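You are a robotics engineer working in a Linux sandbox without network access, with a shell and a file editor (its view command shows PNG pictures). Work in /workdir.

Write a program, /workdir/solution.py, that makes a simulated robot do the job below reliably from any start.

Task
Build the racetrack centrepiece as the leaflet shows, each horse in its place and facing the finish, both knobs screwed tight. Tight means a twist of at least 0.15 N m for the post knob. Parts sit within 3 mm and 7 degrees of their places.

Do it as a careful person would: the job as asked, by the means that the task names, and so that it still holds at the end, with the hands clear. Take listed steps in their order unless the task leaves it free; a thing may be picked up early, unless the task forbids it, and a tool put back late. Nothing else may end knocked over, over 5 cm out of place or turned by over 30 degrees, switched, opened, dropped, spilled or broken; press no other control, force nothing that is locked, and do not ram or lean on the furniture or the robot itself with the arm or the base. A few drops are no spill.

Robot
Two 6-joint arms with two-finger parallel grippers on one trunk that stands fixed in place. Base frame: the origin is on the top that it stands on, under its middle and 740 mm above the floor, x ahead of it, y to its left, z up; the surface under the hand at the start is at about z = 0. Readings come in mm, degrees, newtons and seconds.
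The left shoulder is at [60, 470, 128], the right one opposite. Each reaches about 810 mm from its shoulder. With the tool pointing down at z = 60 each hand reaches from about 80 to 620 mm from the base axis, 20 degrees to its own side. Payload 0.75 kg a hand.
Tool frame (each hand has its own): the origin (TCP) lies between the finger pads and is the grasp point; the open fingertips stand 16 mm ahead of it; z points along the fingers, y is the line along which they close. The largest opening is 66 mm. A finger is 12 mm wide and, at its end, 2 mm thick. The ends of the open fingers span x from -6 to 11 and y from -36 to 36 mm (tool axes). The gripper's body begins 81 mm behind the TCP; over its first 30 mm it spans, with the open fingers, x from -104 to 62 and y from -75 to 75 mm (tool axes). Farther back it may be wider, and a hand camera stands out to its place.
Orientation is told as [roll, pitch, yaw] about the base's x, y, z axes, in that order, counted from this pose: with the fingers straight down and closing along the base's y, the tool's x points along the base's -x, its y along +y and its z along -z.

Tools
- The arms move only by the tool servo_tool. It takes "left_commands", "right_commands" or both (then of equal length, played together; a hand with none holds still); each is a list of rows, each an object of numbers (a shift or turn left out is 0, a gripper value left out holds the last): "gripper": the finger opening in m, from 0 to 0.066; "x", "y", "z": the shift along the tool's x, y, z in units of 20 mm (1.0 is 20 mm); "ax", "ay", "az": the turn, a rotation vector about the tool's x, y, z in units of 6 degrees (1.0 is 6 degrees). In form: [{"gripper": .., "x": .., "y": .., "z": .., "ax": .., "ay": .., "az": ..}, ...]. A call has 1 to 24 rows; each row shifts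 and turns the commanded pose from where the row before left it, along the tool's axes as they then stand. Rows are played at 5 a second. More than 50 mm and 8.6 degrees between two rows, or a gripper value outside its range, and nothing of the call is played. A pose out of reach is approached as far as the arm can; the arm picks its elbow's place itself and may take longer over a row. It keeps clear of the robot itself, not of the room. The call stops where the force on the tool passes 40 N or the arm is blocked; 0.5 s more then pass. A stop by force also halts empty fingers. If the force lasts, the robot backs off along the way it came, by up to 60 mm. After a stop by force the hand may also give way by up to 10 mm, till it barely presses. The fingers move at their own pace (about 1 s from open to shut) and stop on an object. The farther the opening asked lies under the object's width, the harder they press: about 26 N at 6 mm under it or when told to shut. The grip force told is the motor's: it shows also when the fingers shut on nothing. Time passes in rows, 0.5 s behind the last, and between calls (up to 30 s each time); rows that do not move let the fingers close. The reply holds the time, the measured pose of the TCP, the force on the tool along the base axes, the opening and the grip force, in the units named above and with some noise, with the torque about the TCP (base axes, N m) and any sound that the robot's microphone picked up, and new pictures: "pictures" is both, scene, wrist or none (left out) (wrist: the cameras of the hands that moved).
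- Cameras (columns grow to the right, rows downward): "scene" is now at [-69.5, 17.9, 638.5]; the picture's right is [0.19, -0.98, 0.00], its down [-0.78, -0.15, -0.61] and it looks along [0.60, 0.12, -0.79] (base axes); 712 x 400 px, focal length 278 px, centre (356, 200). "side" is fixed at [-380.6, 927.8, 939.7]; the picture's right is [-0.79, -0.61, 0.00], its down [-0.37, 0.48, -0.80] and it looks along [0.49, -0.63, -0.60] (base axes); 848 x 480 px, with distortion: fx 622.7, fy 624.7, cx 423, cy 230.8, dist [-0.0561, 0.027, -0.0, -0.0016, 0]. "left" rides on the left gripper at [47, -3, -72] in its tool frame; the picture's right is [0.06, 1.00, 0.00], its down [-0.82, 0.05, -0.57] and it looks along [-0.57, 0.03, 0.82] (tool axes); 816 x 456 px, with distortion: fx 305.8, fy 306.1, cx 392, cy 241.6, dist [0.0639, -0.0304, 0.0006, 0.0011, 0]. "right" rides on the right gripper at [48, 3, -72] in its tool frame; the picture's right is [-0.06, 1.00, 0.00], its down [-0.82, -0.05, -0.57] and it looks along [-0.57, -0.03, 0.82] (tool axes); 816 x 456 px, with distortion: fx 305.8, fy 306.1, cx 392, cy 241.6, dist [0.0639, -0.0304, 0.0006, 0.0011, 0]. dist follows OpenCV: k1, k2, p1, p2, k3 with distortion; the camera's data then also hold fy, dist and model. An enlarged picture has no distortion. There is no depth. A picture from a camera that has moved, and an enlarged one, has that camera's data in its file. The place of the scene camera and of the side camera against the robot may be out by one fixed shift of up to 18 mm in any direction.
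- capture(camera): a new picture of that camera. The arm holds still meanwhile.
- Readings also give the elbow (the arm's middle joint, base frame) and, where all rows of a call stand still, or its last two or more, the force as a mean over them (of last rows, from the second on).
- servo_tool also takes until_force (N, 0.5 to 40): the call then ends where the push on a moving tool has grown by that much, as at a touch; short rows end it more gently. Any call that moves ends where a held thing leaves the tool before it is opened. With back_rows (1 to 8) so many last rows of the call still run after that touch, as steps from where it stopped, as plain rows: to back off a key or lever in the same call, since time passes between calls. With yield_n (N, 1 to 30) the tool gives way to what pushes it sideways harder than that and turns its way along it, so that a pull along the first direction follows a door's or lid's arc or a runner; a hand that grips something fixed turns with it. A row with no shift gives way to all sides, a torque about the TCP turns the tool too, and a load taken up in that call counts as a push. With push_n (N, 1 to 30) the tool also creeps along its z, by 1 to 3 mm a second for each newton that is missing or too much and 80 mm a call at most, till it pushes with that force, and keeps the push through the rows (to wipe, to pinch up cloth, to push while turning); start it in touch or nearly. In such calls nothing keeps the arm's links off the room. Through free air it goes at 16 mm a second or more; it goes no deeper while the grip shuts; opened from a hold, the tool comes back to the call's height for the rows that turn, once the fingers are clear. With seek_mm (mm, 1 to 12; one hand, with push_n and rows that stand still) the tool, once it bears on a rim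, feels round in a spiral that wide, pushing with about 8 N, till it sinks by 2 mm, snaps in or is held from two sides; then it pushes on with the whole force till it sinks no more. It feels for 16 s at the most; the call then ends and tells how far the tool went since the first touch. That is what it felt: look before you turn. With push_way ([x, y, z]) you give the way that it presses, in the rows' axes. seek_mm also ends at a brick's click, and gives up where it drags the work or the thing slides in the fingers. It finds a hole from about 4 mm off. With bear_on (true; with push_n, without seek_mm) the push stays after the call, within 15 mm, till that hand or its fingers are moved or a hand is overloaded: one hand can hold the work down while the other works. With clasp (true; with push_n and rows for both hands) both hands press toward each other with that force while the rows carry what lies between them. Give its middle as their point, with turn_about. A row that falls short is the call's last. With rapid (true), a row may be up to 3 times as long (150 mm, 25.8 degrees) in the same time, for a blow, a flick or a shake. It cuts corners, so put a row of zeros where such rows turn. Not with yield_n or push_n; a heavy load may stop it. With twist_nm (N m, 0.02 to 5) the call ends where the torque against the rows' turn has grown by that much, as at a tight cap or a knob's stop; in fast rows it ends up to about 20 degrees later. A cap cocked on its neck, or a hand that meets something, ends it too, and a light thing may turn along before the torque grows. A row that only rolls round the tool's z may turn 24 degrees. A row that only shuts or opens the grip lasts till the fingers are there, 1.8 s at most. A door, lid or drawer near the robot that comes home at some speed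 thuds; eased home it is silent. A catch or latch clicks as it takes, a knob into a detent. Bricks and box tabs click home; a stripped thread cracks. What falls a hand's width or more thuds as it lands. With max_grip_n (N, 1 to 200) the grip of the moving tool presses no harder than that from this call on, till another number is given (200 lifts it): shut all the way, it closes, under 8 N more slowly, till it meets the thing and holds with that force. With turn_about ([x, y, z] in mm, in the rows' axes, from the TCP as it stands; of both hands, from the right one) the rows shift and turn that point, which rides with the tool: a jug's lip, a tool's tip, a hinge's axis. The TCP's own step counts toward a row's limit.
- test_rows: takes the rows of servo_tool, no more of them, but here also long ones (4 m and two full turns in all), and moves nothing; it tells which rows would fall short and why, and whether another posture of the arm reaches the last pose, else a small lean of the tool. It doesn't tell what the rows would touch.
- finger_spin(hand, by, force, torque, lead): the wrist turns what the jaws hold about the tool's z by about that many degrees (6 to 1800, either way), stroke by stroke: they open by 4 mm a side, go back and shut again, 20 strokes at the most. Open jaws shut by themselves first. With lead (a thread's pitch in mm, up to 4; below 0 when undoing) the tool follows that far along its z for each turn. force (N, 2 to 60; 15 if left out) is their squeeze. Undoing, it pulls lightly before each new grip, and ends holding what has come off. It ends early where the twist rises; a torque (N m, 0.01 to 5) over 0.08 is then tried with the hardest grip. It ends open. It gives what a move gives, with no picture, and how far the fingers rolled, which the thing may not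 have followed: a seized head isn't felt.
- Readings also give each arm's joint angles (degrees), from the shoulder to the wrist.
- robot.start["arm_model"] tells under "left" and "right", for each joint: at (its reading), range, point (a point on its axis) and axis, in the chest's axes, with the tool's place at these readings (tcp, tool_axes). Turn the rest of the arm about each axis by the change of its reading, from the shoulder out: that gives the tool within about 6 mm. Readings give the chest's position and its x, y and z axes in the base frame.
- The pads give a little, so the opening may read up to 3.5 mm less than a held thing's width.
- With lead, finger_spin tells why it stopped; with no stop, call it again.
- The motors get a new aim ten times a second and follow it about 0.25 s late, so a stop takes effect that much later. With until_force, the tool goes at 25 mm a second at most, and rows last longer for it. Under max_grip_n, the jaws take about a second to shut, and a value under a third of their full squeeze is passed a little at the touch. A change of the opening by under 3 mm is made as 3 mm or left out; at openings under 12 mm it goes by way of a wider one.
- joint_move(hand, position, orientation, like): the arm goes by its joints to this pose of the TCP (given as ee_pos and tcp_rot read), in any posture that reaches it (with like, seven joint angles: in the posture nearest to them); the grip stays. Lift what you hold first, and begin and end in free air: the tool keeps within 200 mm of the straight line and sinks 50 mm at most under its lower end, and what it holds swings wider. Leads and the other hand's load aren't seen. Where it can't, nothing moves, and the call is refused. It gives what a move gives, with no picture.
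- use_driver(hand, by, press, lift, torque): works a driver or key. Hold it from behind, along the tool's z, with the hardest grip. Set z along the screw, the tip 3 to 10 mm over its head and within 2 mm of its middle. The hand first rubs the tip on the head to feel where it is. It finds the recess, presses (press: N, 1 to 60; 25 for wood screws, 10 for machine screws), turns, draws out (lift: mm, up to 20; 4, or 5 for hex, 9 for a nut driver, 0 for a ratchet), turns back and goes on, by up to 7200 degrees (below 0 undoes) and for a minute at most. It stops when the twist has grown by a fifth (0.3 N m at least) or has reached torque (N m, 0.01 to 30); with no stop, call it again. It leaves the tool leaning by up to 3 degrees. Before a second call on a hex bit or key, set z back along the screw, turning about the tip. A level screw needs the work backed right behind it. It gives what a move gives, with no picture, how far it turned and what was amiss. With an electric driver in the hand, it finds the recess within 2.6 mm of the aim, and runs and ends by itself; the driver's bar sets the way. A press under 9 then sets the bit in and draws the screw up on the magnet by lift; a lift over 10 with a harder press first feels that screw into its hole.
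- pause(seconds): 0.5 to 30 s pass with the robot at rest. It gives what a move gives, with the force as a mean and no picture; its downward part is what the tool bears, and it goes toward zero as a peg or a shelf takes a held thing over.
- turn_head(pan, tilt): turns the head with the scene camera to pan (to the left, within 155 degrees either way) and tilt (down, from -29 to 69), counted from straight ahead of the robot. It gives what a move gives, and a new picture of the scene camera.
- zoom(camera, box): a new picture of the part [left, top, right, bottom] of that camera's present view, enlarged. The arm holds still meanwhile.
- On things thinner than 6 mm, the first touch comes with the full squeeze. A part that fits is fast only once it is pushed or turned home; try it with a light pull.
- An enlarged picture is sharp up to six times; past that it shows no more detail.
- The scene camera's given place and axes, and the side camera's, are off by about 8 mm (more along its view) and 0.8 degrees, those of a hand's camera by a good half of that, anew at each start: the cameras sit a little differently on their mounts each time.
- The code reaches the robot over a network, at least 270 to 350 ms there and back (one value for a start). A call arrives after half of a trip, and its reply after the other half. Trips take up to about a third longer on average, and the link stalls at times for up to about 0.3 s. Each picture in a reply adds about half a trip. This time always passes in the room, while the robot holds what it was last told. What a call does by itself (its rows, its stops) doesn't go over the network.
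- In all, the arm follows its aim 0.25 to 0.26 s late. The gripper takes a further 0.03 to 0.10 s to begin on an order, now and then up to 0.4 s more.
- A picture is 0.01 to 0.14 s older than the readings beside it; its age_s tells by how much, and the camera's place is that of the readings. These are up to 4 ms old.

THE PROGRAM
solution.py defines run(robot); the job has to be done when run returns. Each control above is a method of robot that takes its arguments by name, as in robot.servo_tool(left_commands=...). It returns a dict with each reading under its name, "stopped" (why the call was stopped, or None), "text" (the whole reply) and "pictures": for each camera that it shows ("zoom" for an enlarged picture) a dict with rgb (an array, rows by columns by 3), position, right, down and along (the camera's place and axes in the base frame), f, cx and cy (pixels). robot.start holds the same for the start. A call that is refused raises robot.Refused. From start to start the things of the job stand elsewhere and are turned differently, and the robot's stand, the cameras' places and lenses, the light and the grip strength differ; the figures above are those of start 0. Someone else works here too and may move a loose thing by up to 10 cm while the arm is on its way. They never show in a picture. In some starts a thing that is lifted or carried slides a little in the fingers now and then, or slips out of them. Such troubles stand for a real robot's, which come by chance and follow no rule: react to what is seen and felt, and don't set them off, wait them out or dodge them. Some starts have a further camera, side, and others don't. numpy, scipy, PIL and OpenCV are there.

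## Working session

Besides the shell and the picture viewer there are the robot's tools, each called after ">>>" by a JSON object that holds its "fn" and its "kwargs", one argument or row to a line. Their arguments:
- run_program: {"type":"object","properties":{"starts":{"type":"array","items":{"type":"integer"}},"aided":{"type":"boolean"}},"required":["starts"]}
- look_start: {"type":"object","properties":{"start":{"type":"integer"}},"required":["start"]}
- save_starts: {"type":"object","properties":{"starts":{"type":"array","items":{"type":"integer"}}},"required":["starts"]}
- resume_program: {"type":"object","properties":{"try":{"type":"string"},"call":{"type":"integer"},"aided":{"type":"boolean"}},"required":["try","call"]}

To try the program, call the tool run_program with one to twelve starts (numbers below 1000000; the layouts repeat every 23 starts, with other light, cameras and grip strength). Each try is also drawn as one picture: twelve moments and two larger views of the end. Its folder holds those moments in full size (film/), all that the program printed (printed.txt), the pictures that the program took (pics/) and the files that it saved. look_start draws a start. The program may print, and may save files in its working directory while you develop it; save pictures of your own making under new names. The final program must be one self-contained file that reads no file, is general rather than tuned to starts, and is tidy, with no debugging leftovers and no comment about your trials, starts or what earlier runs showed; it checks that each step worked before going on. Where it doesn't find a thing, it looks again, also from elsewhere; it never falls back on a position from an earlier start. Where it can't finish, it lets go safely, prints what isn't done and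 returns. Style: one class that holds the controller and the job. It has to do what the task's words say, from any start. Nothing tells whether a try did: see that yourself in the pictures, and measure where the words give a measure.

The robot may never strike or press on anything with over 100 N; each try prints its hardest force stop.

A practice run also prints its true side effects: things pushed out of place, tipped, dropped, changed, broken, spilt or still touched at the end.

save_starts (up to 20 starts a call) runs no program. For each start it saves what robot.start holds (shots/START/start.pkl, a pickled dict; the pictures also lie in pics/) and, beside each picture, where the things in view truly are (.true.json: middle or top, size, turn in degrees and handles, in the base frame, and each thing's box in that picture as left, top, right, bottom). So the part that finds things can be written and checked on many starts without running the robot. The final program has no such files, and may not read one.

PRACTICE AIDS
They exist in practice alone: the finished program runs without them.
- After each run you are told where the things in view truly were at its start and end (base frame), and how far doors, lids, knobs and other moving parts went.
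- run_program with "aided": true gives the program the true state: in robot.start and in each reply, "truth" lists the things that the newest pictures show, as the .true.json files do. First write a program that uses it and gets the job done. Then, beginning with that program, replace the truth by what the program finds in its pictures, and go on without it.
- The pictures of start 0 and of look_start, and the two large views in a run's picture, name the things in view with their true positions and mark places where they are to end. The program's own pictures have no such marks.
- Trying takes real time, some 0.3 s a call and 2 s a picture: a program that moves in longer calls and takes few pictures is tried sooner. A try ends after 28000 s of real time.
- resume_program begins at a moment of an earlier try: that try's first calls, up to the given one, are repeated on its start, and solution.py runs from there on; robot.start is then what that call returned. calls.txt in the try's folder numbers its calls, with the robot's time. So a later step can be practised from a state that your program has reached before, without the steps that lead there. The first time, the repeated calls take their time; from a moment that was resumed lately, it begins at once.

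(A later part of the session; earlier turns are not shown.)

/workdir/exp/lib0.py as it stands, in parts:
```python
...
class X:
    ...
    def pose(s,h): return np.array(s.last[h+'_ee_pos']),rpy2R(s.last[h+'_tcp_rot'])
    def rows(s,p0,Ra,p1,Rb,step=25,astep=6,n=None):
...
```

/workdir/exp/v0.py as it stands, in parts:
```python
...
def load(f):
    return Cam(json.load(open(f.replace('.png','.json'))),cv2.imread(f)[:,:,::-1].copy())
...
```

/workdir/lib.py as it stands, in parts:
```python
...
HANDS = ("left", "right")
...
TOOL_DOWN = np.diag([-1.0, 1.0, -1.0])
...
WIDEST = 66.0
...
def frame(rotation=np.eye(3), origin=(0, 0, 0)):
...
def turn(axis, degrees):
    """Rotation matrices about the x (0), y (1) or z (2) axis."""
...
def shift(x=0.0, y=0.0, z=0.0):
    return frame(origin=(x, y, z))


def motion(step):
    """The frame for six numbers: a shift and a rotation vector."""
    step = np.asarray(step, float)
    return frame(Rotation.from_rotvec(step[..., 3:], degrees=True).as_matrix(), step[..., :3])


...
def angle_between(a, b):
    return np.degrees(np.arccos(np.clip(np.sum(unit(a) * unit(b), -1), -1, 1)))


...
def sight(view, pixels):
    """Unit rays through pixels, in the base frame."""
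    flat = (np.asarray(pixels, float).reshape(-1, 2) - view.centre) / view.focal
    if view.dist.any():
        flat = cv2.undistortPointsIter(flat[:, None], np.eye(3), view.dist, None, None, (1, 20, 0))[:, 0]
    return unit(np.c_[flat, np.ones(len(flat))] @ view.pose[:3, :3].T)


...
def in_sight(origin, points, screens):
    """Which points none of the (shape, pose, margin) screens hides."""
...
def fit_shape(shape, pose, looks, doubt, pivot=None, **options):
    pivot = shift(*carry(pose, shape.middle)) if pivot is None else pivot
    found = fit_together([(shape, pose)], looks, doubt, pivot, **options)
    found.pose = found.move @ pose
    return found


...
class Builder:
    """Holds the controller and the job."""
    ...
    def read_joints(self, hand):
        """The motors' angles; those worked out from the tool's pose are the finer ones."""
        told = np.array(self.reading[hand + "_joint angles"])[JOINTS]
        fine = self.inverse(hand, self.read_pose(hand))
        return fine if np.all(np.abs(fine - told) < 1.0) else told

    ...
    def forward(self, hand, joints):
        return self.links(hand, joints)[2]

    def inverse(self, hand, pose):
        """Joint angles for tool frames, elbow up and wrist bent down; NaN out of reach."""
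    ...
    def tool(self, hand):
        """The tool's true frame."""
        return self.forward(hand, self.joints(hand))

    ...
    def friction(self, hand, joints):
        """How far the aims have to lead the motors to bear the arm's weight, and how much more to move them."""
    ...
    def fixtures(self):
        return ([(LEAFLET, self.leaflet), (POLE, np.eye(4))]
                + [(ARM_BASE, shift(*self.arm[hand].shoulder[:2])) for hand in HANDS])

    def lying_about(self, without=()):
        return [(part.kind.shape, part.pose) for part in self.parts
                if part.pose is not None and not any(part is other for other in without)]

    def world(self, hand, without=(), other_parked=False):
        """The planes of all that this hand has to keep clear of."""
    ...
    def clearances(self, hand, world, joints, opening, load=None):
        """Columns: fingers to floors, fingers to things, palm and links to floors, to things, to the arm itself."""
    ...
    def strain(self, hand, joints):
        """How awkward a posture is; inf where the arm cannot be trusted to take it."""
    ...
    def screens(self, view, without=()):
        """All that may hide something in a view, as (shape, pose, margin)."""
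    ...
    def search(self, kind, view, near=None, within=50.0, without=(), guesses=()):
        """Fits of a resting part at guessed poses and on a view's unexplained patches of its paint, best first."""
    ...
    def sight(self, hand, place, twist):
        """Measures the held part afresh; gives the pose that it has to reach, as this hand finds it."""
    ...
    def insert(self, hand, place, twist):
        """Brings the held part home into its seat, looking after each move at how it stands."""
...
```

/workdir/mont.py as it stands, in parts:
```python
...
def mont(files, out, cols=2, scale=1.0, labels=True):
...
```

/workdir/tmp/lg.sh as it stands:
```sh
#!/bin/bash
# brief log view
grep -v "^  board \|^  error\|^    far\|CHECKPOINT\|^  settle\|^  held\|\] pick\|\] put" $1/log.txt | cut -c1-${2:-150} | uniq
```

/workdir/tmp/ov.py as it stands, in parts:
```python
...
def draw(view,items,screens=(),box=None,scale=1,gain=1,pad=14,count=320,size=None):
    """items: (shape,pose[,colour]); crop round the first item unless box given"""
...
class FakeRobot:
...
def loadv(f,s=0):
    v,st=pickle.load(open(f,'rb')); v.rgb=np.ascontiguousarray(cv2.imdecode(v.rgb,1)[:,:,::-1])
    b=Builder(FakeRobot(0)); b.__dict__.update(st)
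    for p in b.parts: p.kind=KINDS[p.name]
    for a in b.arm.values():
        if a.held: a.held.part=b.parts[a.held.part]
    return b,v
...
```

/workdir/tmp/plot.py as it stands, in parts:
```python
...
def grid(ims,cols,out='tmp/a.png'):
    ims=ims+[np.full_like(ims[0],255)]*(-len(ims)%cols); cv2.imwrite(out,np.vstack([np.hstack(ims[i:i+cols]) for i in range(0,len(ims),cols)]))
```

>>> {"fn": "run_program", "kwargs": {
  "starts": [24,25,26,28,29,34],
  "aided": true
}}

```text
start 24: the program ran to its end; ended at 984 s after 852 calls; force stops 0; side effects: none; picture: runs/021_start24/film.png
truly, at the start (base frame, mm): track fence middle [234.0, 364.0, 30.0], turned -91.0 degrees; track fence middle [284.0, 362.0, 30.0], turned -91.0 degrees; track fence middle [334.0, 361.0, 30.0], turned -91.0 degrees; track fence middle [384.0, 360.0, 30.0], turned -91.0 degrees; red racehorse middle [422.0, -205.0, 38.0], turned -93.0 degrees; blue racehorse middle [322.0, -199.0, 38.0], turned -93.0 degrees; yellow racehorse middle [472.0, -207.0, 38.0], turned -93.0 degrees; purple racehorse middle [372.0, -202.0, 38.0], turned -93.0 degrees; finish post middle [261.0, 463.0, 73.0], turned -91.0 degrees; finish post middle [341.0, 461.0, 73.0], turned -91.0 degrees; finish banner middle [615.0, -303.0, 13.0], turned -80.0 degrees; rose bush middle [595.0, -368.0, 13.0], turned -128.0 degrees; rose bush middle [115.0, -306.0, 26.0], turned -4.0 degrees; podium middle [223.0, -288.0, 16.0], turned -155.0 degrees; gold trophy middle [503.0, 529.0, 21.0], turned -90.0 degrees; post knob middle [333.0, 552.0, 12.0], turned 21.0 degrees
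truly, at the end (base frame, mm): track fence middle [265.0, 61.0, 32.0], turned -93.0 degrees; track fence middle [440.0, 189.0, 32.0], turned -93.0 degrees; track fence middle [271.0, 196.0, 32.0], turned 87.0 degrees; track fence middle [434.0, 54.0, 32.0], turned -92.0 degrees; red racehorse middle [331.0, 21.0, 40.0], turned -93.0 degrees; blue racehorse middle [405.0, 113.0, 40.0], turned -93.0 degrees; yellow racehorse middle [301.0, 142.0, 40.0], turned -93.0 degrees; purple racehorse middle [374.0, 208.0, 40.0], turned -92.0 degrees; finish post middle [261.0, 463.0, 73.0], turned -91.0 degrees; finish post middle [341.0, 461.0, 73.0], turned -91.0 degrees; finish banner middle [615.0, -303.0, 13.0], turned -80.0 degrees; rose bush middle [595.0, -368.0, 13.0], turned -128.0 degrees; rose bush middle [484.0, 178.0, 43.0], turned 57.0 degrees; podium middle [223.0, -288.0, 16.0], turned -155.0 degrees; gold trophy middle [503.0, 529.0, 21.0], turned -90.0 degrees; post knob middle [333.0, 552.0, 12.0], turned 21.0 degrees
left ['bush', 'bush', 'podium', 'trophy', 'post', 'post', 'banner', 'knob', 'knob'] t 582.2

start 25: the program ran to its end; ended at 921 s after 781 calls; force stops 0; side effects: none; picture: runs/021_start25/film.png
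truly, at the start (base frame, mm): track fence middle [232.0, 270.0, 30.0], turned -92.0 degrees; track fence middle [282.0, 268.0, 30.0], turned -92.0 degrees; track fence middle [332.0, 267.0, 30.0], turned -92.0 degrees; track fence middle [382.0, 265.0, 30.0], turned -92.0 degrees; red racehorse middle [384.0, -281.0, 38.0], turned -96.0 degrees; blue racehorse middle [285.0, -271.0, 38.0], turned -96.0 degrees; yellow racehorse middle [434.0, -286.0, 38.0], turned -96.0 degrees; purple racehorse middle [335.0, -276.0, 38.0], turned -96.0 degrees; finish post middle [260.0, 369.0, 73.0], turned -92.0 degrees; finish post middle [340.0, 367.0, 73.0], turned -92.0 degrees; finish banner middle [573.0, -340.0, 13.0], turned 62.0 degrees; rose bush middle [122.0, -220.0, 26.0], turned 47.0 degrees; rose bush middle [414.0, -501.0, 26.0], turned 170.0 degrees; podium middle [46.0, -282.0, 16.0], turned -98.0 degrees; gold trophy middle [358.0, 455.0, 21.0], turned 6.0 degrees; post knob middle [467.0, 342.0, 12.0], turned 91.0 degrees
truly, at the end (base frame, mm): track fence middle [406.0, -35.0, 32.0], turned 94.0 degrees; track fence middle [236.0, -47.0, 32.0], turned -86.0 degrees; track fence middle [396.0, 100.0, 32.0], turned -86.0 degrees; track fence middle [227.0, 88.0, 32.0], turned -86.0 degrees; red racehorse middle [307.0, -80.0, 40.0], turned -86.0 degrees; blue racehorse middle [370.0, 20.0, 40.0], turned -86.0 degrees; yellow racehorse middle [263.0, 37.0, 40.0], turned -86.0 degrees; purple racehorse middle [328.0, 112.0, 40.0], turned -86.0 degrees; finish post middle [259.0, 369.0, 73.0], turned -92.0 degrees; finish post middle [339.0, 367.0, 73.0], turned -92.0 degrees; finish banner middle [573.0, -340.0, 13.0], turned 62.0 degrees; rose bush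 middle [438.0, 95.0, 35.0], turned 50.0 degrees; rose bush middle [450.0, -65.0, 40.0], turned -144.0 degrees; podium middle [46.0, -282.0, 16.0], turned -98.0 degrees; gold trophy middle [358.0, 455.0, 21.0], turned 6.0 degrees; post knob middle [467.0, 342.0, 12.0], turned 91.0 degrees
left ['bush', 'podium', 'trophy', 'post', 'post', 'banner', 'knob', 'knob'] t 500.1

start 26: the program ran to its end; ended at 1040 s after 885 calls; force stops 0; side effects: none; picture: runs/021_start26/film.png
truly, at the start (base frame, mm): track fence middle [259.0, 501.0, 30.0], turned -87.0 degrees; track fence middle [309.0, 504.0, 30.0], turned -87.0 degrees; track fence middle [359.0, 507.0, 30.0], turned -87.0 degrees; track fence middle [409.0, 510.0, 30.0], turned -87.0 degrees; red racehorse middle [381.0, -65.0, 38.0], turned -85.0 degrees; blue racehorse middle [281.0, -73.0, 38.0], turned -85.0 degrees; yellow racehorse middle [431.0, -61.0, 38.0], turned -85.0 degrees; purple racehorse middle [331.0, -69.0, 38.0], turned -85.0 degrees; finish post middle [279.0, 602.0, 73.0], turned -87.0 degrees; finish post middle [358.0, 607.0, 73.0], turned -87.0 degrees; finish banner middle [610.0, -229.0, 13.0], turned -95.0 degrees; rose bush middle [88.0, -26.0, 26.0], turned 114.0 degrees; rose bush middle [130.0, -190.0, 26.0], turned -144.0 degrees; podium middle [67.0, -212.0, 16.0], turned 81.0 degrees; gold trophy middle [564.0, 530.0, 21.0], turned 5.0 degrees; post knob middle [643.0, 446.0, 12.0], turned -154.0 degrees
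truly, at the end (base frame, mm): track fence middle [461.0, 183.0, 32.0], turned -90.0 degrees; track fence middle [292.0, 320.0, 32.0], turned 90.0 degrees; track fence middle [462.0, 319.0, 32.0], turned -90.0 degrees; track fence middle [291.0, 185.0, 32.0], turned -91.0 degrees; red racehorse middle [359.0, 147.0, 40.0], turned -91.0 degrees; blue racehorse middle [430.0, 241.0, 40.0], turned -90.0 degrees; yellow racehorse middle [325.0, 267.0, 40.0], turned -90.0 degrees; purple racehorse middle [396.0, 336.0, 40.0], turned -90.0 degrees; finish post middle [279.0, 602.0, 73.0], turned -87.0 degrees; finish post middle [358.0, 607.0, 73.0], turned -87.0 degrees; finish banner middle [610.0, -229.0, 13.0], turned -95.0 degrees; rose bush middle [506.0, 308.0, 36.0], turned 165.0 degrees; rose bush middle [483.0, 226.0, 33.0], turned -159.0 degrees; podium middle [67.0, -212.0, 16.0], turned 81.0 degrees; gold trophy middle [564.0, 530.0, 21.0], turned 5.0 degrees; post knob middle [643.0, 446.0, 12.0], turned -154.0 degrees
left ['bush', 'bush', 'podium', 'trophy', 'post', 'post', 'banner', 'knob', 'knob'] t 677.9

start 28: the program ran to its end; ended at 898 s after 789 calls; force stops 0; side effects: none; picture: runs/021_start28/film.png
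truly, at the start (base frame, mm): track fence middle [202.0, 335.0, 30.0], turned -106.0 degrees; track fence middle [250.0, 321.0, 30.0], turned -106.0 degrees; track fence middle [298.0, 307.0, 30.0], turned -106.0 degrees; track fence middle [346.0, 292.0, 30.0], turned -106.0 degrees; red racehorse middle [313.0, -299.0, 38.0], turned -90.0 degrees; blue racehorse middle [213.0, -299.0, 38.0], turned -90.0 degrees; yellow racehorse middle [363.0, -299.0, 38.0], turned -90.0 degrees; purple racehorse middle [263.0, -299.0, 38.0], turned -90.0 degrees; finish post middle [255.0, 424.0, 73.0], turned -106.0 degrees; finish post middle [331.0, 401.0, 73.0], turned -106.0 degrees; finish banner middle [551.0, -362.0, 13.0], turned -103.0 degrees; rose bush middle [125.0, -138.0, 26.0], turned -33.0 degrees; rose bush middle [405.0, -521.0, 26.0], turned -171.0 degrees; podium middle [358.0, -404.0, 23.0], turned -90.0 degrees; gold trophy middle [459.0, 402.0, 21.0], turned -102.0 degrees; post knob middle [574.0, 404.0, 12.0], turned -146.0 degrees
truly, at the end (base frame, mm): track fence middle [434.0, -25.0, 32.0], turned 94.0 degrees; track fence middle [264.0, -35.0, 32.0], turned -87.0 degrees; track fence middle [426.0, 110.0, 32.0], turned -87.0 degrees; track fence middle [256.0, 99.0, 32.0], turned -87.0 degrees; red racehorse middle [334.0, -69.0, 40.0], turned -86.0 degrees; blue racehorse middle [398.0, 30.0, 40.0], turned -87.0 degrees; yellow racehorse middle [292.0, 49.0, 40.0], turned -87.0 degrees; purple racehorse middle [358.0, 123.0, 40.0], turned -86.0 degrees; finish post middle [255.0, 424.0, 73.0], turned -106.0 degrees; finish post middle [331.0, 401.0, 73.0], turned -106.0 degrees; finish banner middle [551.0, -362.0, 13.0], turned -103.0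 degrees; rose bush middle [467.0, 104.0, 35.0], turned 42.0 degrees; rose bush middle [477.0, -55.0, 42.0], turned -120.0 degrees; podium middle [358.0, -404.0, 23.0], turned -90.0 degrees; gold trophy middle [459.0, 402.0, 21.0], turned -102.0 degrees; post knob middle [574.0, 404.0, 12.0], turned -146.0 degrees
left ['bush', 'podium', 'trophy', 'post', 'post', 'banner', 'knob', 'knob'] t 503.6

start 29: the program ran to its end; ended at 1177 s after 939 calls; force stops 0; side effects: none; picture: runs/021_start29/film.png
truly, at the start (base frame, mm): track fence middle [172.0, 322.0, 30.0], turned -125.0 degrees; track fence middle [213.0, 294.0, 30.0], turned -125.0 degrees; track fence middle [254.0, 265.0, 30.0], turned -125.0 degrees; track fence middle [295.0, 236.0, 30.0], turned -125.0 degrees; red racehorse middle [315.0, -324.0, 38.0], turned -92.0 degrees; blue racehorse middle [215.0, -320.0, 38.0], turned -92.0 degrees; yellow racehorse middle [365.0, -326.0, 38.0], turned -92.0 degrees; purple racehorse middle [265.0, -322.0, 38.0], turned -92.0 degrees; finish post middle [250.0, 390.0, 73.0], turned -125.0 degrees; finish post middle [315.0, 344.0, 73.0], turned -125.0 degrees; finish banner middle [578.0, -354.0, 13.0], turned 115.0 degrees; rose bush middle [97.0, -266.0, 26.0], turned 48.0 degrees; rose bush middle [437.0, -307.0, 26.0], turned 124.0 degrees; podium middle [467.0, -391.0, 16.0], turned 17.0 degrees; gold trophy middle [451.0, 443.0, 21.0], turned 110.0 degrees; post knob middle [537.0, 362.0, 12.0], turned 128.0 degrees
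truly, at the end (base frame, mm): track fence middle [389.0, -84.0, 32.0], turned 86.0 degrees; track fence middle [219.0, -71.0, 32.0], turned -94.0 degrees; track fence middle [399.0, 51.0, 32.0], turned -94.0 degrees; track fence middle [229.0, 63.0, 32.0], turned -94.0 degrees; red racehorse middle [285.0, -114.0, 40.0], turned -94.0 degrees; blue racehorse middle [361.0, -25.0, 40.0], turned -94.0 degrees; yellow racehorse middle [258.0, 8.0, 40.0], turned -95.0 degrees; purple racehorse middle [333.0, 73.0, 40.0], turned -94.0 degrees; finish post middle [250.0, 390.0, 73.0], turned -125.0 degrees; finish post middle [315.0, 344.0, 73.0], turned -125.0 degrees; finish banner middle [578.0, -354.0, 13.0], turned 115.0 degrees; rose bush middle [281.0, -20.0, 33.0], turned -47.0 degrees; rose bush middle [438.0, 40.0, 35.0], turned -110.0 degrees; podium middle [467.0, -391.0, 16.0], turned 17.0 degrees; gold trophy middle [451.0, 443.0, 21.0], turned 110.0 degrees; post knob middle [537.0, 362.0, 12.0], turned 128.0 degrees
left ['bush', 'bush', 'podium', 'trophy', 'post', 'post', 'banner', 'knob', 'knob'] t 939.9

start 34: the program ran to its end; ended at 1011 s after 837 calls; force stops 0; side effects: none; picture: runs/021_start34/film.png
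truly, at the start (base frame, mm): track fence middle [364.0, 471.0, 30.0], turned -99.0 degrees; track fence middle [413.0, 463.0, 30.0], turned -99.0 degrees; track fence middle [462.0, 455.0, 30.0], turned -99.0 degrees; track fence middle [512.0, 447.0, 30.0], turned -99.0 degrees; red racehorse middle [364.0, -119.0, 38.0], turned -94.0 degrees; blue racehorse middle [264.0, -112.0, 38.0], turned -94.0 degrees; yellow racehorse middle [413.0, -122.0, 38.0], turned -94.0 degrees; purple racehorse middle [314.0, -116.0, 38.0], turned -94.0 degrees; finish post middle [405.0, 566.0, 73.0], turned -99.0 degrees; finish post middle [483.0, 553.0, 73.0], turned -99.0 degrees; finish banner middle [546.0, -257.0, 13.0], turned -132.0 degrees; rose bush middle [252.0, -302.0, 26.0], turned -41.0 degrees; rose bush middle [337.0, -299.0, 13.0], turned 24.0 degrees; podium middle [568.0, -131.0, 16.0], turned -12.0 degrees; gold trophy middle [491.0, 670.0, 21.0], turned 31.0 degrees; post knob middle [258.0, 394.0, 12.0], turned 51.0 degrees
truly, at the end (base frame, mm): track fence middle [288.0, 279.0, 32.0], turned 86.0 degrees; track fence middle [458.0, 268.0, 32.0], turned -94.0 degrees; track fence middle [448.0, 133.0, 32.0], turned -94.0 degrees; track fence middle [279.0, 145.0, 32.0], turned -94.0 degrees; red racehorse middle [344.0, 103.0, 40.0], turned -94.0 degrees; blue racehorse middle [421.0, 193.0, 40.0], turned -94.0 degrees; yellow racehorse middle [318.0, 224.0, 40.0], turned -94.0 degrees; purple racehorse middle [392.0, 289.0, 40.0], turned -94.0 degrees; finish post middle [404.0, 565.0, 73.0], turned -99.0 degrees; finish post middle [483.0, 553.0, 73.0], turned -99.0 degrees; finish banner middle [546.0, -257.0, 13.0], turned -132.0 degrees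; rose bush middle [498.0, 257.0, 35.0], turned 32.0 degrees; rose bush middle [488.0, 98.0, 43.0], turned 56.0 degrees; podium middle [568.0, -131.0, 16.0], turned -12.0 degrees; gold trophy middle [491.0, 670.0, 21.0], turned 31.0 degrees; post knob middle [258.0, 394.0, 12.0], turned 51.0 degrees
left ['bush', 'podium', 'trophy', 'post', 'post', 'banner', 'knob', 'knob'] t 603.9
```

```bash
cd /workdir && for s in 24 25 26 28 29 34; do echo == $s; grep "TROUBLE\|CHECKPOINT s[89]\|Error" runs/021_start$s/log.txt | sed 's/^\[[0-9]*\] //' | uniq -c | cut -c1-90; done; tmp/lg.sh runs/021_start25 130 | sed -n '/PICK bush/,$p' | grep -v stands | head -42
```

```text
== 24
      1 CHECKPOINT s8 call 302 t 454.4
      1 TROUBLE the bush does not sit
     30 TROUBLE a bush was not found
== 25
      1 CHECKPOINT s8 call 265 t 409.2
      1 CHECKPOINT s9 call 292 t 447.5
      1 TROUBLE the bush does not sit
     30 TROUBLE a bush was not found
== 26
      1 CHECKPOINT s8 call 260 t 401.0
      1 TROUBLE the bush does not sit
      1 TROUBLE a bush was not found
      1 TROUBLE the board is not where it was
      1 TROUBLE the bush does not sit
     27 TROUBLE a bush was not found
== 28
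      1 CHECKPOINT s8 call 266 t 407.3
      1 CHECKPOINT s9 call 299 t 450.1
      1 TROUBLE the bush does not sit
     30 TROUBLE a bush was not found
== 29
      1 CHECKPOINT s8 call 276 t 397.8
      1 TROUBLE the bush does not sit
      1 TROUBLE a bush was not found
      2 TROUBLE the bush does not go in
      6 TROUBLE the bush was missed
      1 TROUBLE the bush slipped out
     20 TROUBLE a bush was not found
== 34
      1 CHECKPOINT s8 call 276 t 433.9
      1 CHECKPOINT s9 call 335 t 519.5
      1 TROUBLE the bush does not sit
     30 TROUBLE a bush was not found
[265] PICK bush left slant 45 width 29 skew 0 cost 3.9 at [ 124.86 -223.75   11.76] t 409.2
  look bush 0.64 1.00 [-3.02  0.74 -1.03  0.    0.    0.  ]
  search 0.64 [-3.  1. -1.  0.  0.  0.] []
  grip 27.6 of 29
[272] MOVE left cost 2.1 goal t 422.9
  [278] OFF miss 1.66 height 19.36 [ 0.89  1.37 19.36  0.23  0.34  0.24]
  dip [ 0.22 -0.22  6.81] [-0.1, -0.3, 2.1]
  [283] OFF miss 0.29 height 6.63 [-0.07 -0.33  6.63  0.2  -0.08  0.06]
  push [-0.13 -0.08  0.52] [-0.6, 1.5, 5.8]
  [287] OFF miss 0.53 height 0.54 [ 0.18 -0.4   0.54 -0.61  0.32  0.07]
  put 0.46 [(155, 0.34), (115, 0.57), (162, 0.51)] [ 0.19 -0.2   0.2  -0.49  1.27 -0.02]
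  truth [438.0, 95.0, 35.0] 50.0 0 want [442.3  89.1  34.6]
[292] PICK bush right slant 8 width 29 skew 0 cost 0.2 at [ 415.49 -506.9    11.21] t 447.5
  look bush 0.65 1.00 [ 0.36 -0.75 -0.24  0.    0.    0.  ]
  search 0.65 [ 0. -1. -0.  0.  0.  0.] []
  grip 27.2 of 29
[301] MOVE right cost 0.3 goal t 466.0
  [307] OFF miss 1.15 height 23.58 [ 1.14  0.37 23.57  1.73  1.49  0.04]
  dip [-0.41  0.16  7.37] [0.4, 1.7, 2.4]
  [312] OFF miss 1.38 height 6.14 [-0.93  0.49  6.14  0.93  1.35 -0.25]
  push [1.24 0.57 5.99] [5.1, 5.5, 4.5]
  [316] OFF miss 0.97 height 6.01 [-0.38  0.19  6.    1.54  2.32  0.01]
  push [1.84 1.24 6.03] [5.7, 5.2, 5.2]
  [320] OFF miss 0.75 height 5.81 [0.16 0.12 5.79 2.8  2.54 0.09]
  put 0.55 [(142, 0.61), (109, 0.58), (162, 0.49)] [0.11 0.17 6.05 1.6  2.67 0.12]
  truth [450.0, -65.0, 40.0] -144.0 2 want [453.1 -70.7  34.6]
[325] TROUBLE the bush does not sit
  tray [-0.17  1.47  1.41  0.    0.   -0.05]
  tray [-0.52  0.69  1.84  0.    0.   -0.  ]
[342] LOCATE bush t 500.1
[342] TROUBLE a bush was not found
  tray [ 0.22  0.35  0.48  0.    0.   -0.01]
  tray [-0.35  0.43  0.76  0.    0.   -0.  ]
[357] LOCATE bush t 500.1
[357] TROUBLE a bush was not found
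  tray [0.1  0.13 0.2  0.   0.   0.  ]
  tray [-0.13  0.16  0.29  0.    0.    0.01]
[372] LOCATE bush t 500.1
[372] TROUBLE a bush was not found
  tray [ 0.03  0.04  0.06  0.    0.   -0.  ]
  tray [-0.05  0.09  0.13  0.    0.    0.  ]
[387] LOCATE bush t 500.1
```

```bash
cd /workdir && for s in 24 26 28 29 34; do echo == $s; tmp/lg.sh runs/021_start$s 110 | sed -n '/PICK bush/,/TROUBLE/p' | sed '/TROUBLE/q' | grep -v "stands\|look\|search\|grip\|dip" ; done
cat > tmp/t20.py <<'E'
import sys; sys.path.insert(0,'tmp')
from ov import *
b,v=loadv(glob.glob('runs/021_start25/v/0342*')[0])
point=np.array([450,-65,45.]); distance=180
bearing, slant, roll = (grid.ravel() for grid in np.meshgrid(np.arange(0, 360, 30), (12, 30, 48), np.arange(0, 360, 45)))
rays = turn(2, bearing) @ turn(1, -slant) @ turn(2, roll) @ TOOL_DOWN
cameras = frame(rays @ turn(1, 18), point - distance * rays[..., 2])
fresh = in_sight(point + (0, 0, 8), cameras[:, :3, 3], [(*thing, 0.0) for thing in b.lying_about() + b.fixtures()])
print(fresh.sum())
for hand in HANDS:
    joints = b.inverse(hand, cameras @ shift(*-b.arm[hand].mount[:3, 3])); cost=b.strain(hand,joints); live=np.isfinite(cost); print(live.sum())
    print(b.clearances(hand, b.world(hand, other_parked=True), joints[live], WIDEST).max(0))
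E
python3 tmp/t20.py
```

```text
== 24
[302] PICK bush right slant 0 width 29 skew 0 cost 4.1 at [ 116.91 -304.97   11.8 ] t 454.4
[311] MOVE right cost 4.1 [  0. -85.   0.] t 472.4
  [317] OFF miss 0.75 height 21.09 [-0.52 -0.12 21.09 -1.53  0.3  -0.26]
  [322] OFF miss 0.15 height 4.11 [ 0.07 -0.06  4.11 -0.41  0.48 -0.21]
  push [-0.09  1.04  0.18] [2.0, 0.3, 10.8]
  [326] OFF miss 0.28 height 0.44 [-0.26 -0.05  0.44 -0.74 -0.27 -0.08]
  put 0.58 [(126, 0.51), (57, 0.72), (130, 0.57)] [-0.75  0.15  0.4  -0.73  1.7   0.17]
  truth [261.0, -41.0, 35.0] -7.0 0 want [265.6 -42.3  34.6]
[331] PICK bush left slant 4 width 29 skew 0 cost 0.1 at [265.59 -42.32  19.94] t 494.5
[340] MOVE left cost 0.1 goal t 513.5
  [346] OFF miss 0.88 height 22.27 [-0.69 -0.47 22.26 -1.59 -1.05  0.05]
  [354] OFF miss 1.00 height 9.18 [-0.28  0.77  9.18  0.87 -0.04  0.02]
  [362] OFF miss 2.68 height 11.07 [ 0.04 -2.95 11.07  1.27  0.61 -0.37]
  [368] OFF miss 0.46 height 9.93 [-0.27 -0.26  9.93  1.62  0.88  0.03]
  [374] OFF miss 0.63 height 9.33 [-0.39  0.28  9.33  0.68  0.2  -0.14]
  [383] OFF miss 1.46 height 8.66 [-0.64  0.43  8.64  3.45  1.66  0.71]
  push [ 2.78 -1.42  8.31] [5.1, -3.5, 5.9]
  [387] OFF miss 0.58 height 8.41 [-0.18 -0.41  8.36  5.17 -0.52 -0.11]
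  push [ 3.49 -1.47  7.75] [2.9, -2.7, 7.0]
  [391] OFF miss 0.60 height 8.20 [ 0.42 -0.69  8.11  6.78  2.34  0.34]
  put 0.36 [(142, 0.48), (82, 0.34), (166, 0.3)] [-0.45 -2.1   2.91 -0.48  1.73 -0.04]
  truth [484.0, 178.0, 43.0] 57.0 7 want [491.2 173.5  34.6]
[396] TROUBLE the bush does not sit
== 26
[260] PICK bush left slant 8 width 29 skew 0 cost 0.2 at [ 89.77 -26.71  11.5 ] t 401.0
[267] MOVE left cost 0.1 goal t 414.1
  [273] OFF miss 1.22 height 20.17 [ 1.12 -0.47 20.16  0.81 -0.28 -0.54]
  [278] OFF miss 0.49 height 8.54 [ 0.06  0.4   8.53  0.45  0.37 -0.  ]
  push [ 1.21 -0.28  2.93] [1.5, -0.6, 16.5]
  [282] OFF miss 0.19 height 3.59 [ 0.11 -0.35  3.59  0.9   0.83  0.13]
  push [ 0.8  -0.37  3.48] [3.9, -1.3, 5.7]
  [286] OFF miss 0.12 height 3.43 [ 0.12 -0.26  3.43  0.72  0.59  0.01]
  put 0.53 [(123, 0.52), (122, 0.62), (166, 0.51)] [ 0.02 -0.39  3.8   0.41  0.2  -0.06]
  truth [496.0, 290.0, 38.0] 145.0 1 want [497.5 290.3  35.2]
[291] TROUBLE the bush does not sit
== 28
[266] PICK bush left slant 15 width 29 skew 0 cost 0.5 at [ 126.8  -139.53   11.81] t 407.3
[273] MOVE left cost 0.2 goal t 420.6
  [279] OFF miss 1.32 height 20.59 [ 0.83  0.58 20.59  1.43 -0.5   0.06]
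  [284] OFF miss 0.69 height 9.55 [-0.69 -0.18  9.55  0.56  0.1  -0.08]
  [290] OFF miss 0.46 height 6.40 [-0.2   0.29  6.4   0.55  0.07 -0.19]
  push [ 0.86 -0.53  0.25] [1.4, -0.9, 8.7]
  [294] OFF miss 0.36 height 0.30 [-0.24 -0.16  0.3   1.49  0.52 -0.06]
  put 0.45 [(138, 0.47), (91, 0.5), (162, 0.44)] [-0.22 -0.2   0.24  0.96  0.57 -0.43]
  truth [467.0, 104.0, 35.0] 42.0 0 want [469.8 102.1  34.4]
[299] PICK bush right slant 8 width 29 skew 0 cost 0.4 at [ 404.15 -520.87   13.  ] t 450.1
[309] MOVE right cost 0.5 goal t 469.3
  [315] OFF miss 1.28 height 23.23 [ 0.87 -1.29 23.23  0.86  0.99 -0.11]
  [320] OFF miss 0.37 height 7.30 [-0.23 -0.05  7.3   0.55  0.68 -0.19]
  push [0.57 0.17 7.33] [5.5, 4.3, 4.4]
  [324] OFF miss 0.43 height 7.36 [-0.19  0.08  7.36  0.6   0.97 -0.01]
  push [0.68 0.43 7.14] [4.1, 3.8, 6.5]
  [328] OFF miss 0.40 height 7.11 [-0.11 -0.05  7.11  1.    1.35  0.22]
  put 0.35 [(136, 0.33), (102, 0.38), (161, 0.37)] [-0.   -0.39  2.76 -1.36  1.54  0.04]
  truth [477.0, -55.0, 42.0] -120.0 1 want [479.1 -57.8  34.4]
[333] TROUBLE the bush does not sit
== 29
[276] PICK bush right slant 30 width 29 skew 0 cost 3.4 at [ 440.58 -305.79   12.32] t 397.8
[285] MOVE right cost 2.6 goal t 416.2
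  [291] OFF miss 1.14 height 23.18 [ 0.16 -0.99 23.18 -0.51 -0.58 -0.09]
  [296] OFF miss 0.66 height 7.23 [ 0.2  -0.06  7.21 -2.72 -0.56 -0.75]
  push [0.62 1.08 7.05] [-8.4, -9.4, 5.4]
  [300] OFF miss 0.58 height 7.64 [ 0.55 -0.82  7.63  3.03  0.01  0.75]
  push [-0.14  2.16  7.37] [6.1, 5.7, 4.5]
  [304] OFF miss 2.43 height 6.66 [ 2.23  0.98  6.65 -2.17 -0.7  -0.34]
  put 0.38 [(151, 0.4), (123, 0.42), (156, 0.37)] [0.29 0.07 3.4  2.38 1.34 0.06]
  truth [438.0, 58.0, 42.0] -118.0 2 want [440.6  57.5  34.8]
[309] TROUBLE the bush does not sit
== 34
[276] PICK bush right slant 4 width 29 skew 0 cost 4.1 at [ 247.45 -299.01   11.9 ] t 433.9
[286] MOVE right cost 4.2 [  0. -85.   0.] t 453.6
  [292] OFF miss 0.92 height 22.85 [ 0.74 -0.66 22.84 -0.69  0.81 -0.  ]
  [297] OFF miss 1.49 height 6.67 [-1.14  0.88  6.68  0.27  0.02 -0.02]
  push [-0.26  0.56  0.43] [0.5, 1.1, 12.6]
  [301] OFF miss 0.91 height 0.59 [-0.53  0.13  0.59 -0.94  1.94  0.05]
  put 0.62 [(133, 0.6), (83, 0.65), (131, 0.6)] [-0.34  0.58  0.27  0.68  0.79 -0.08]
  truth [272.0, 43.0, 35.0] -12.0 0 want [267.8  45.1  34.8]
[306] PICK bush left slant 0 width 29 skew 0 cost 0.0 at [267.78  45.07  20.16] t 475.3
[315] MOVE left cost 0.0 goal t 496.9
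  [321] OFF miss 1.41 height 21.35 [-0.74 -1.07 21.35 -0.64  0.35 -0.18]
  [326] OFF miss 0.55 height 5.95 [-0.47  0.05  5.94  1.06  0.08  0.35]
  push [ 0.44 -0.19  0.46] [6.6, -3.4, 1.2]
  [330] OFF miss 0.36 height 0.43 [ 0.    0.18  0.43  0.85 -0.55 -0.14]
  put 0.49 [(127, 0.59), (111, 0.56), (166, 0.41)] [0.18 0.2  0.21 1.12 0.04 0.12]
  truth [498.0, 257.0, 35.0] 32.0 0 want [494.1 260.   34.8]
[335] PICK bush right slant 23 width 23 skew 0 cost 6.0 at [ 333.68 -281.53   11.02] t 519.5
[344] MOVE right cost 5.7 handover t 537.3
  taker 0.60 [(102, 0.61)] [ 1.63  0.4  -1.78 -0.15 -0.07  0.14] [0.42 0.85 0.83 1.22 1.22 1.39]
[357] MOVE left cost 0.1 goal t 566.8
  [363] OFF miss 3.48 height 21.27 [-0.99  3.49 21.26 -0.55  0.15 -0.48]
  [368] OFF miss 0.88 height 8.87 [ 0.03 -0.49  8.87 -1.85  0.16  0.1 ]
  push [ 1.36 -0.66  8.83] [4.6, -2.9, 5.8]
  [372] OFF miss 0.43 height 8.66 [ 0.14  0.12  8.65 -2.58  0.14 -0.  ]
  push [ 2.36 -0.96  8.11] [4.3, -2.9, 6.4]
  [376] OFF miss 0.29 height 8.58 [ 0.09  0.3   8.57 -2.46 -0.6  -0.13]
  put 0.27 [(135, 0.28), (109, 0.31), (164, 0.27)] [-0.46  0.55 -0.04  0.8  -1.68  0.09]
  truth [488.0, 98.0, 43.0] 56.0 2 want [484.8 100.3  34.8]
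[381] TROUBLE the bush does not sit
288
50
[80.   56.5  60.   60.   60.11]
124
[80.   60.   60.   60.   60.19]
```

```bash
cd /workdir && cat > tmp/ins.py <<'E'
import sys,re
for run in sys.argv[1:]:
    out=[];cur=None
    for l in open(run+'/log.txt'):
        m=re.search(r'PICK (\w+)',l)
        if m: name=m.group(1)[:4]
        if 'MOVE' in l: out.append(' | '+name+('*' if 'goal' in l else '>' if 'handover' in l else ''))
        m=re.search(r'OFF miss (\S+) height (\S+)',l)
        if m: out.append(' %.0f'%float(m.group(2)) if float(m.group(2))>2 else ' %.1f'%float(m.group(2)))
        m=re.search(r'push .*, (\S+)\]',l)
        if m: out.append('(%.0fN)'%float(m.group(1)))
        if 'TROUBLE' in l: out.append('!')
    print(run[-2:],re.sub(r' (1[5-9]|2\d)\b(?!N)','',''.join(out)))
E
python3 tmp/ins.py runs/021_*
```

```text
24  | purp 7(14N) 0.8 | purp* 6(17N) 0.1 | yell* 7(14N) 0.3 | blue* 7(7N) 0.4 | red* 3(13N) 0.2 | fenc* 6(11N) 0.8 | fenc* 10 7(4N) -0.6 | fenc* 5(0N) 2(10N) -0.4 | fenc* 6(13N) -0.6 | bush 4(11N) 0.4 | bush* 9 11 10 9 9(6N) 8(7N) 8!!!!!!!!!!!!!!!!!!!!!!!!!!!!!!!
25  | purp* 4(13N) 0.2 | yell* 6(15N) 0.2 | blue* 6(5N) 0.3 | red* 6(11N) 0.4 | fenc* 9 6(3N) -0.1 | fenc* 7(7N) 0.1 | fenc* 6(10N) 0.7 | fenc* 9(6N) -0.5 | bush* 7(6N) 0.5 | bush* 6(4N) 6(5N) 6!!!!!!!!!!!!!!!!!!!!!!!!!!!!!!!
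26  | purp* 6(9N) 0.1 | yell* 6(14N) 0.5 | blue* 6(14N) 0.0 | red* 6(8N) 0.4 | fenc* 30 6(3N) -0.5 | fenc* 6(5N) -0.6 | fenc* 5(8N) 0.0 | fenc* 6(15N) -0.5 | bush* 9(16N) 4(6N) 3!! | bush* 40 35 34 30 31 8 13 13! | bush* 32 8 3(14N) 2(3N) 2!!!!!!!!!!!!!!!!!!!!!!!!!!!!
28  | purp* 3(12N) 0.1 | yell* 5(8N) 0.3 | blue* 4(10N) 0.1 | red* 4(14N) 0.3 | fenc* 31 6(2N) -0.4 | fenc* 9 6(10N) -0.4 | fenc* 34 6(10N) 0.9 | fenc* 7(13N) -0.4 | bush* 10 6(9N) 0.3 | bush* 7(4N) 7(6N) 7!!!!!!!!!!!!!!!!!!!!!!!!!!!!!!!
29  | purp* 4(12N) 0.1 | yell* 5(5N) 0.3 | blue* 5(4N) 0.2 | red* 7(9N) 0.2 | fenc* 10 5(6N) 0.1 | fenc* 5(8N) -0.5 | fenc* 6(2N) 1.6(3N) 0.0 | fenc* 6(6N) -0.9 | bush* 7(5N) 8(4N) 7!! | bush* 53 13! | bush* 31 31 30 31 41 43 48 46 44 52! | bush>! | bush>! | bush>! | bush>! | bush>! | bush>!!!!!!!!!!!!!!!!!!!!!!
34  | purp* 6(10N) 0.1 | yell* 6(12N) 0.3 | blue* 10 6(8N) 0.2 | red* 5(9N) 0.2 | fenc* 31 5(1N) 0.0 | fenc* 6(11N) -0.6 | fenc* 8(5N) 0.8 | fenc* 10 7(14N) 0.7 | bush 7(13N) 0.6 | bush* 6(1N) 0.4 | bush> | bush* 9(6N) 9(6N) 9!!!!!!!!!!!!!!!!!!!!!!!!!!!!!!!
```

```bash
cd /workdir && cat > tmp/t22.py <<'E'
import sys; sys.path.insert(0,'tmp')
from ov import *
b=Builder(FakeRobot(0))
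def jac(h,q):
    T=b.forward(h,q); P=b.forward(h,q+0.01*np.eye(6))
    return np.c_[(P[:,:3,3]-T[:3,3])/1000, Rotation.from_matrix(P[:,:3,:3]@T[:3,:3].T).as_rotvec()]/np.radians(0.01)
for run in sys.argv[1:]:
    cmd={};rows=[]
    for n,(c,kw,r) in enumerate(pickle.load(open(f'{run}/log.pkl','rb')),1):
        b.reading.update(r)
        for h in HANDS:
            if c=='joint_move' and kw['hand']==h: cmd[h]=frame(Rotation.from_euler('xyz',kw['orientation'],degrees=True).as_matrix()@TOOL_DOWN,kw['position'])
            elif c=='servo_tool' and h+'_commands' in kw and h in cmd:
                for w in kw[h+'_commands']: cmd[h]=cmd[h]@motion(np.array([w.get(k,0) for k in('x','y','z','ax','ay','az')])*(20,20,20,6,6,6))
            else: continue
            q=b.read_joints(h); tau=jac(h,q)@np.r_[r[h+'_force'],r[h+'_torque']]
            rows.append((b.inverse(h,cmd[h])-q-b.friction(h,q)[0],tau))
    D,T=np.array(rows).transpose(1,0,2); ok=np.isfinite(D).all(1)&(np.abs(D).max(1)<8); D,T=D[ok],T[ok]
    print(run,len(D),'K Nm/deg',np.array([np.polyfit(D[:,j],T[:,j],1)[0] for j in range(6)]).round(3).tolist(),'inv',np.array([1/np.polyfit(T[:,j],D[:,j],1)[0] for j in range(6)]).round(3).tolist(),'corr',np.array([np.corrcoef(D[:,j],T[:,j])[0,1] for j in range(6)]), 'tau sd',T.std(0))
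E
python3 tmp/t22.py runs/021_start2[4589]
```

```text
runs/021_start24 195 K Nm/deg [-0.264, -0.808, -2.58, -0.084, 0.553, -0.016] inv [-15.51, -3.781, -4.366, -5.182, 17.286, -0.489] corr [-0.13 -0.46 -0.77 -0.13  0.18 -0.18] tau sd [0.32 1.92 1.82 0.14 0.98 0.02]
runs/021_start25 154 K Nm/deg [-0.161, -0.586, -3.087, -0.057, 0.312, -0.016] inv [-25.516, -3.437, -4.807, -11.052, 42.319, -0.52] corr [-0.08 -0.41 -0.8  -0.07  0.09 -0.18] tau sd [0.35 1.55 1.67 0.17 1.   0.02]
runs/021_start28 159 K Nm/deg [-0.376, -0.522, -2.612, -0.027, 0.755, -0.023] inv [-16.394, -4.284, -4.433, -16.089, 14.547, -0.438] corr [-0.15 -0.35 -0.77 -0.04  0.23 -0.23] tau sd [0.38 1.57 1.68 0.14 1.06 0.03]
runs/021_start29 351 K Nm/deg [-2.19, -2.317, -4.294, -1.134, -1.231, -0.034] inv [-3.277, -3.467, -6.491, -1.387, -6.083, -0.384] corr [-0.82 -0.82 -0.81 -0.9  -0.45 -0.3 ] tau sd [0.96 4.15 3.02 0.69 1.18 0.03]
```

```bash
cd /workdir && cat > tmp/t23.py <<'E'
import sys,glob; sys.path.insert(0,'tmp')
from ov import *
ims=[];name=sys.argv[1]
for a in sys.argv[2:]:
    run,n=a.split(':'); f=glob.glob(f'runs/{run}/v/{int(n):04d}_*.pkl')[0]
    b,v=loadv(f); H,W=v.rgb.shape[:2]
    for h,a in b.arm.items():
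        if a.held: a.held.part.pose=b.tool(h)@a.held.in_hand
    p=min([p for p in b.parts if name in p.name and p.pose is not None],key=lambda p:angle_between(p.pose[:3,3]-v.pose[:3,3],sight(v,[W/2,H/2])[0]))
    fit=fit_shape(p.kind.shape,p.pose,[(v,b.screens(v,[p]))],(3,3,2,1,1,0),passes=4)
    im=draw(v,[(p.kind.shape,fit.pose,(255,0,255))],b.screens(v,[p]),size=(400,400),count=70); print(f,round(fit.score,2))
    ims.append(im)
mont(ims,'tmp/a.png',min(4,len(ims)))
E
ls runs/021_start25/v | sed -n '/^026/,/^030/p' | tr '\n' ' '; python3 tmp/t23.py bush 021_start25:268 021_start25:290 021_start25:291 021_start25:292
```

```text
0260_zright.pkl 0263_left.pkl 0264_zscene.pkl 0265_zright.pkl 0268_left.pkl 0272_left.pkl 0273_zscene.pkl 0276_left.pkl 0277_zscene.pkl 0278_zright.pkl 0281_left.pkl 0282_zscene.pkl 0283_zright.pkl 0285_left.pkl 0286_zscene.pkl 0287_zright.pkl 0290_left.pkl 0291_zscene.pkl 0292_zright.pkl 0297_right.pkl 0301_right.pkl runs/021_start25/v/0268_left.pkl 0.62
runs/021_start25/v/0290_left.pkl 0.61
runs/021_start25/v/0291_zscene.pkl 0.56
runs/021_start25/v/0292_zright.pkl 0.48
```

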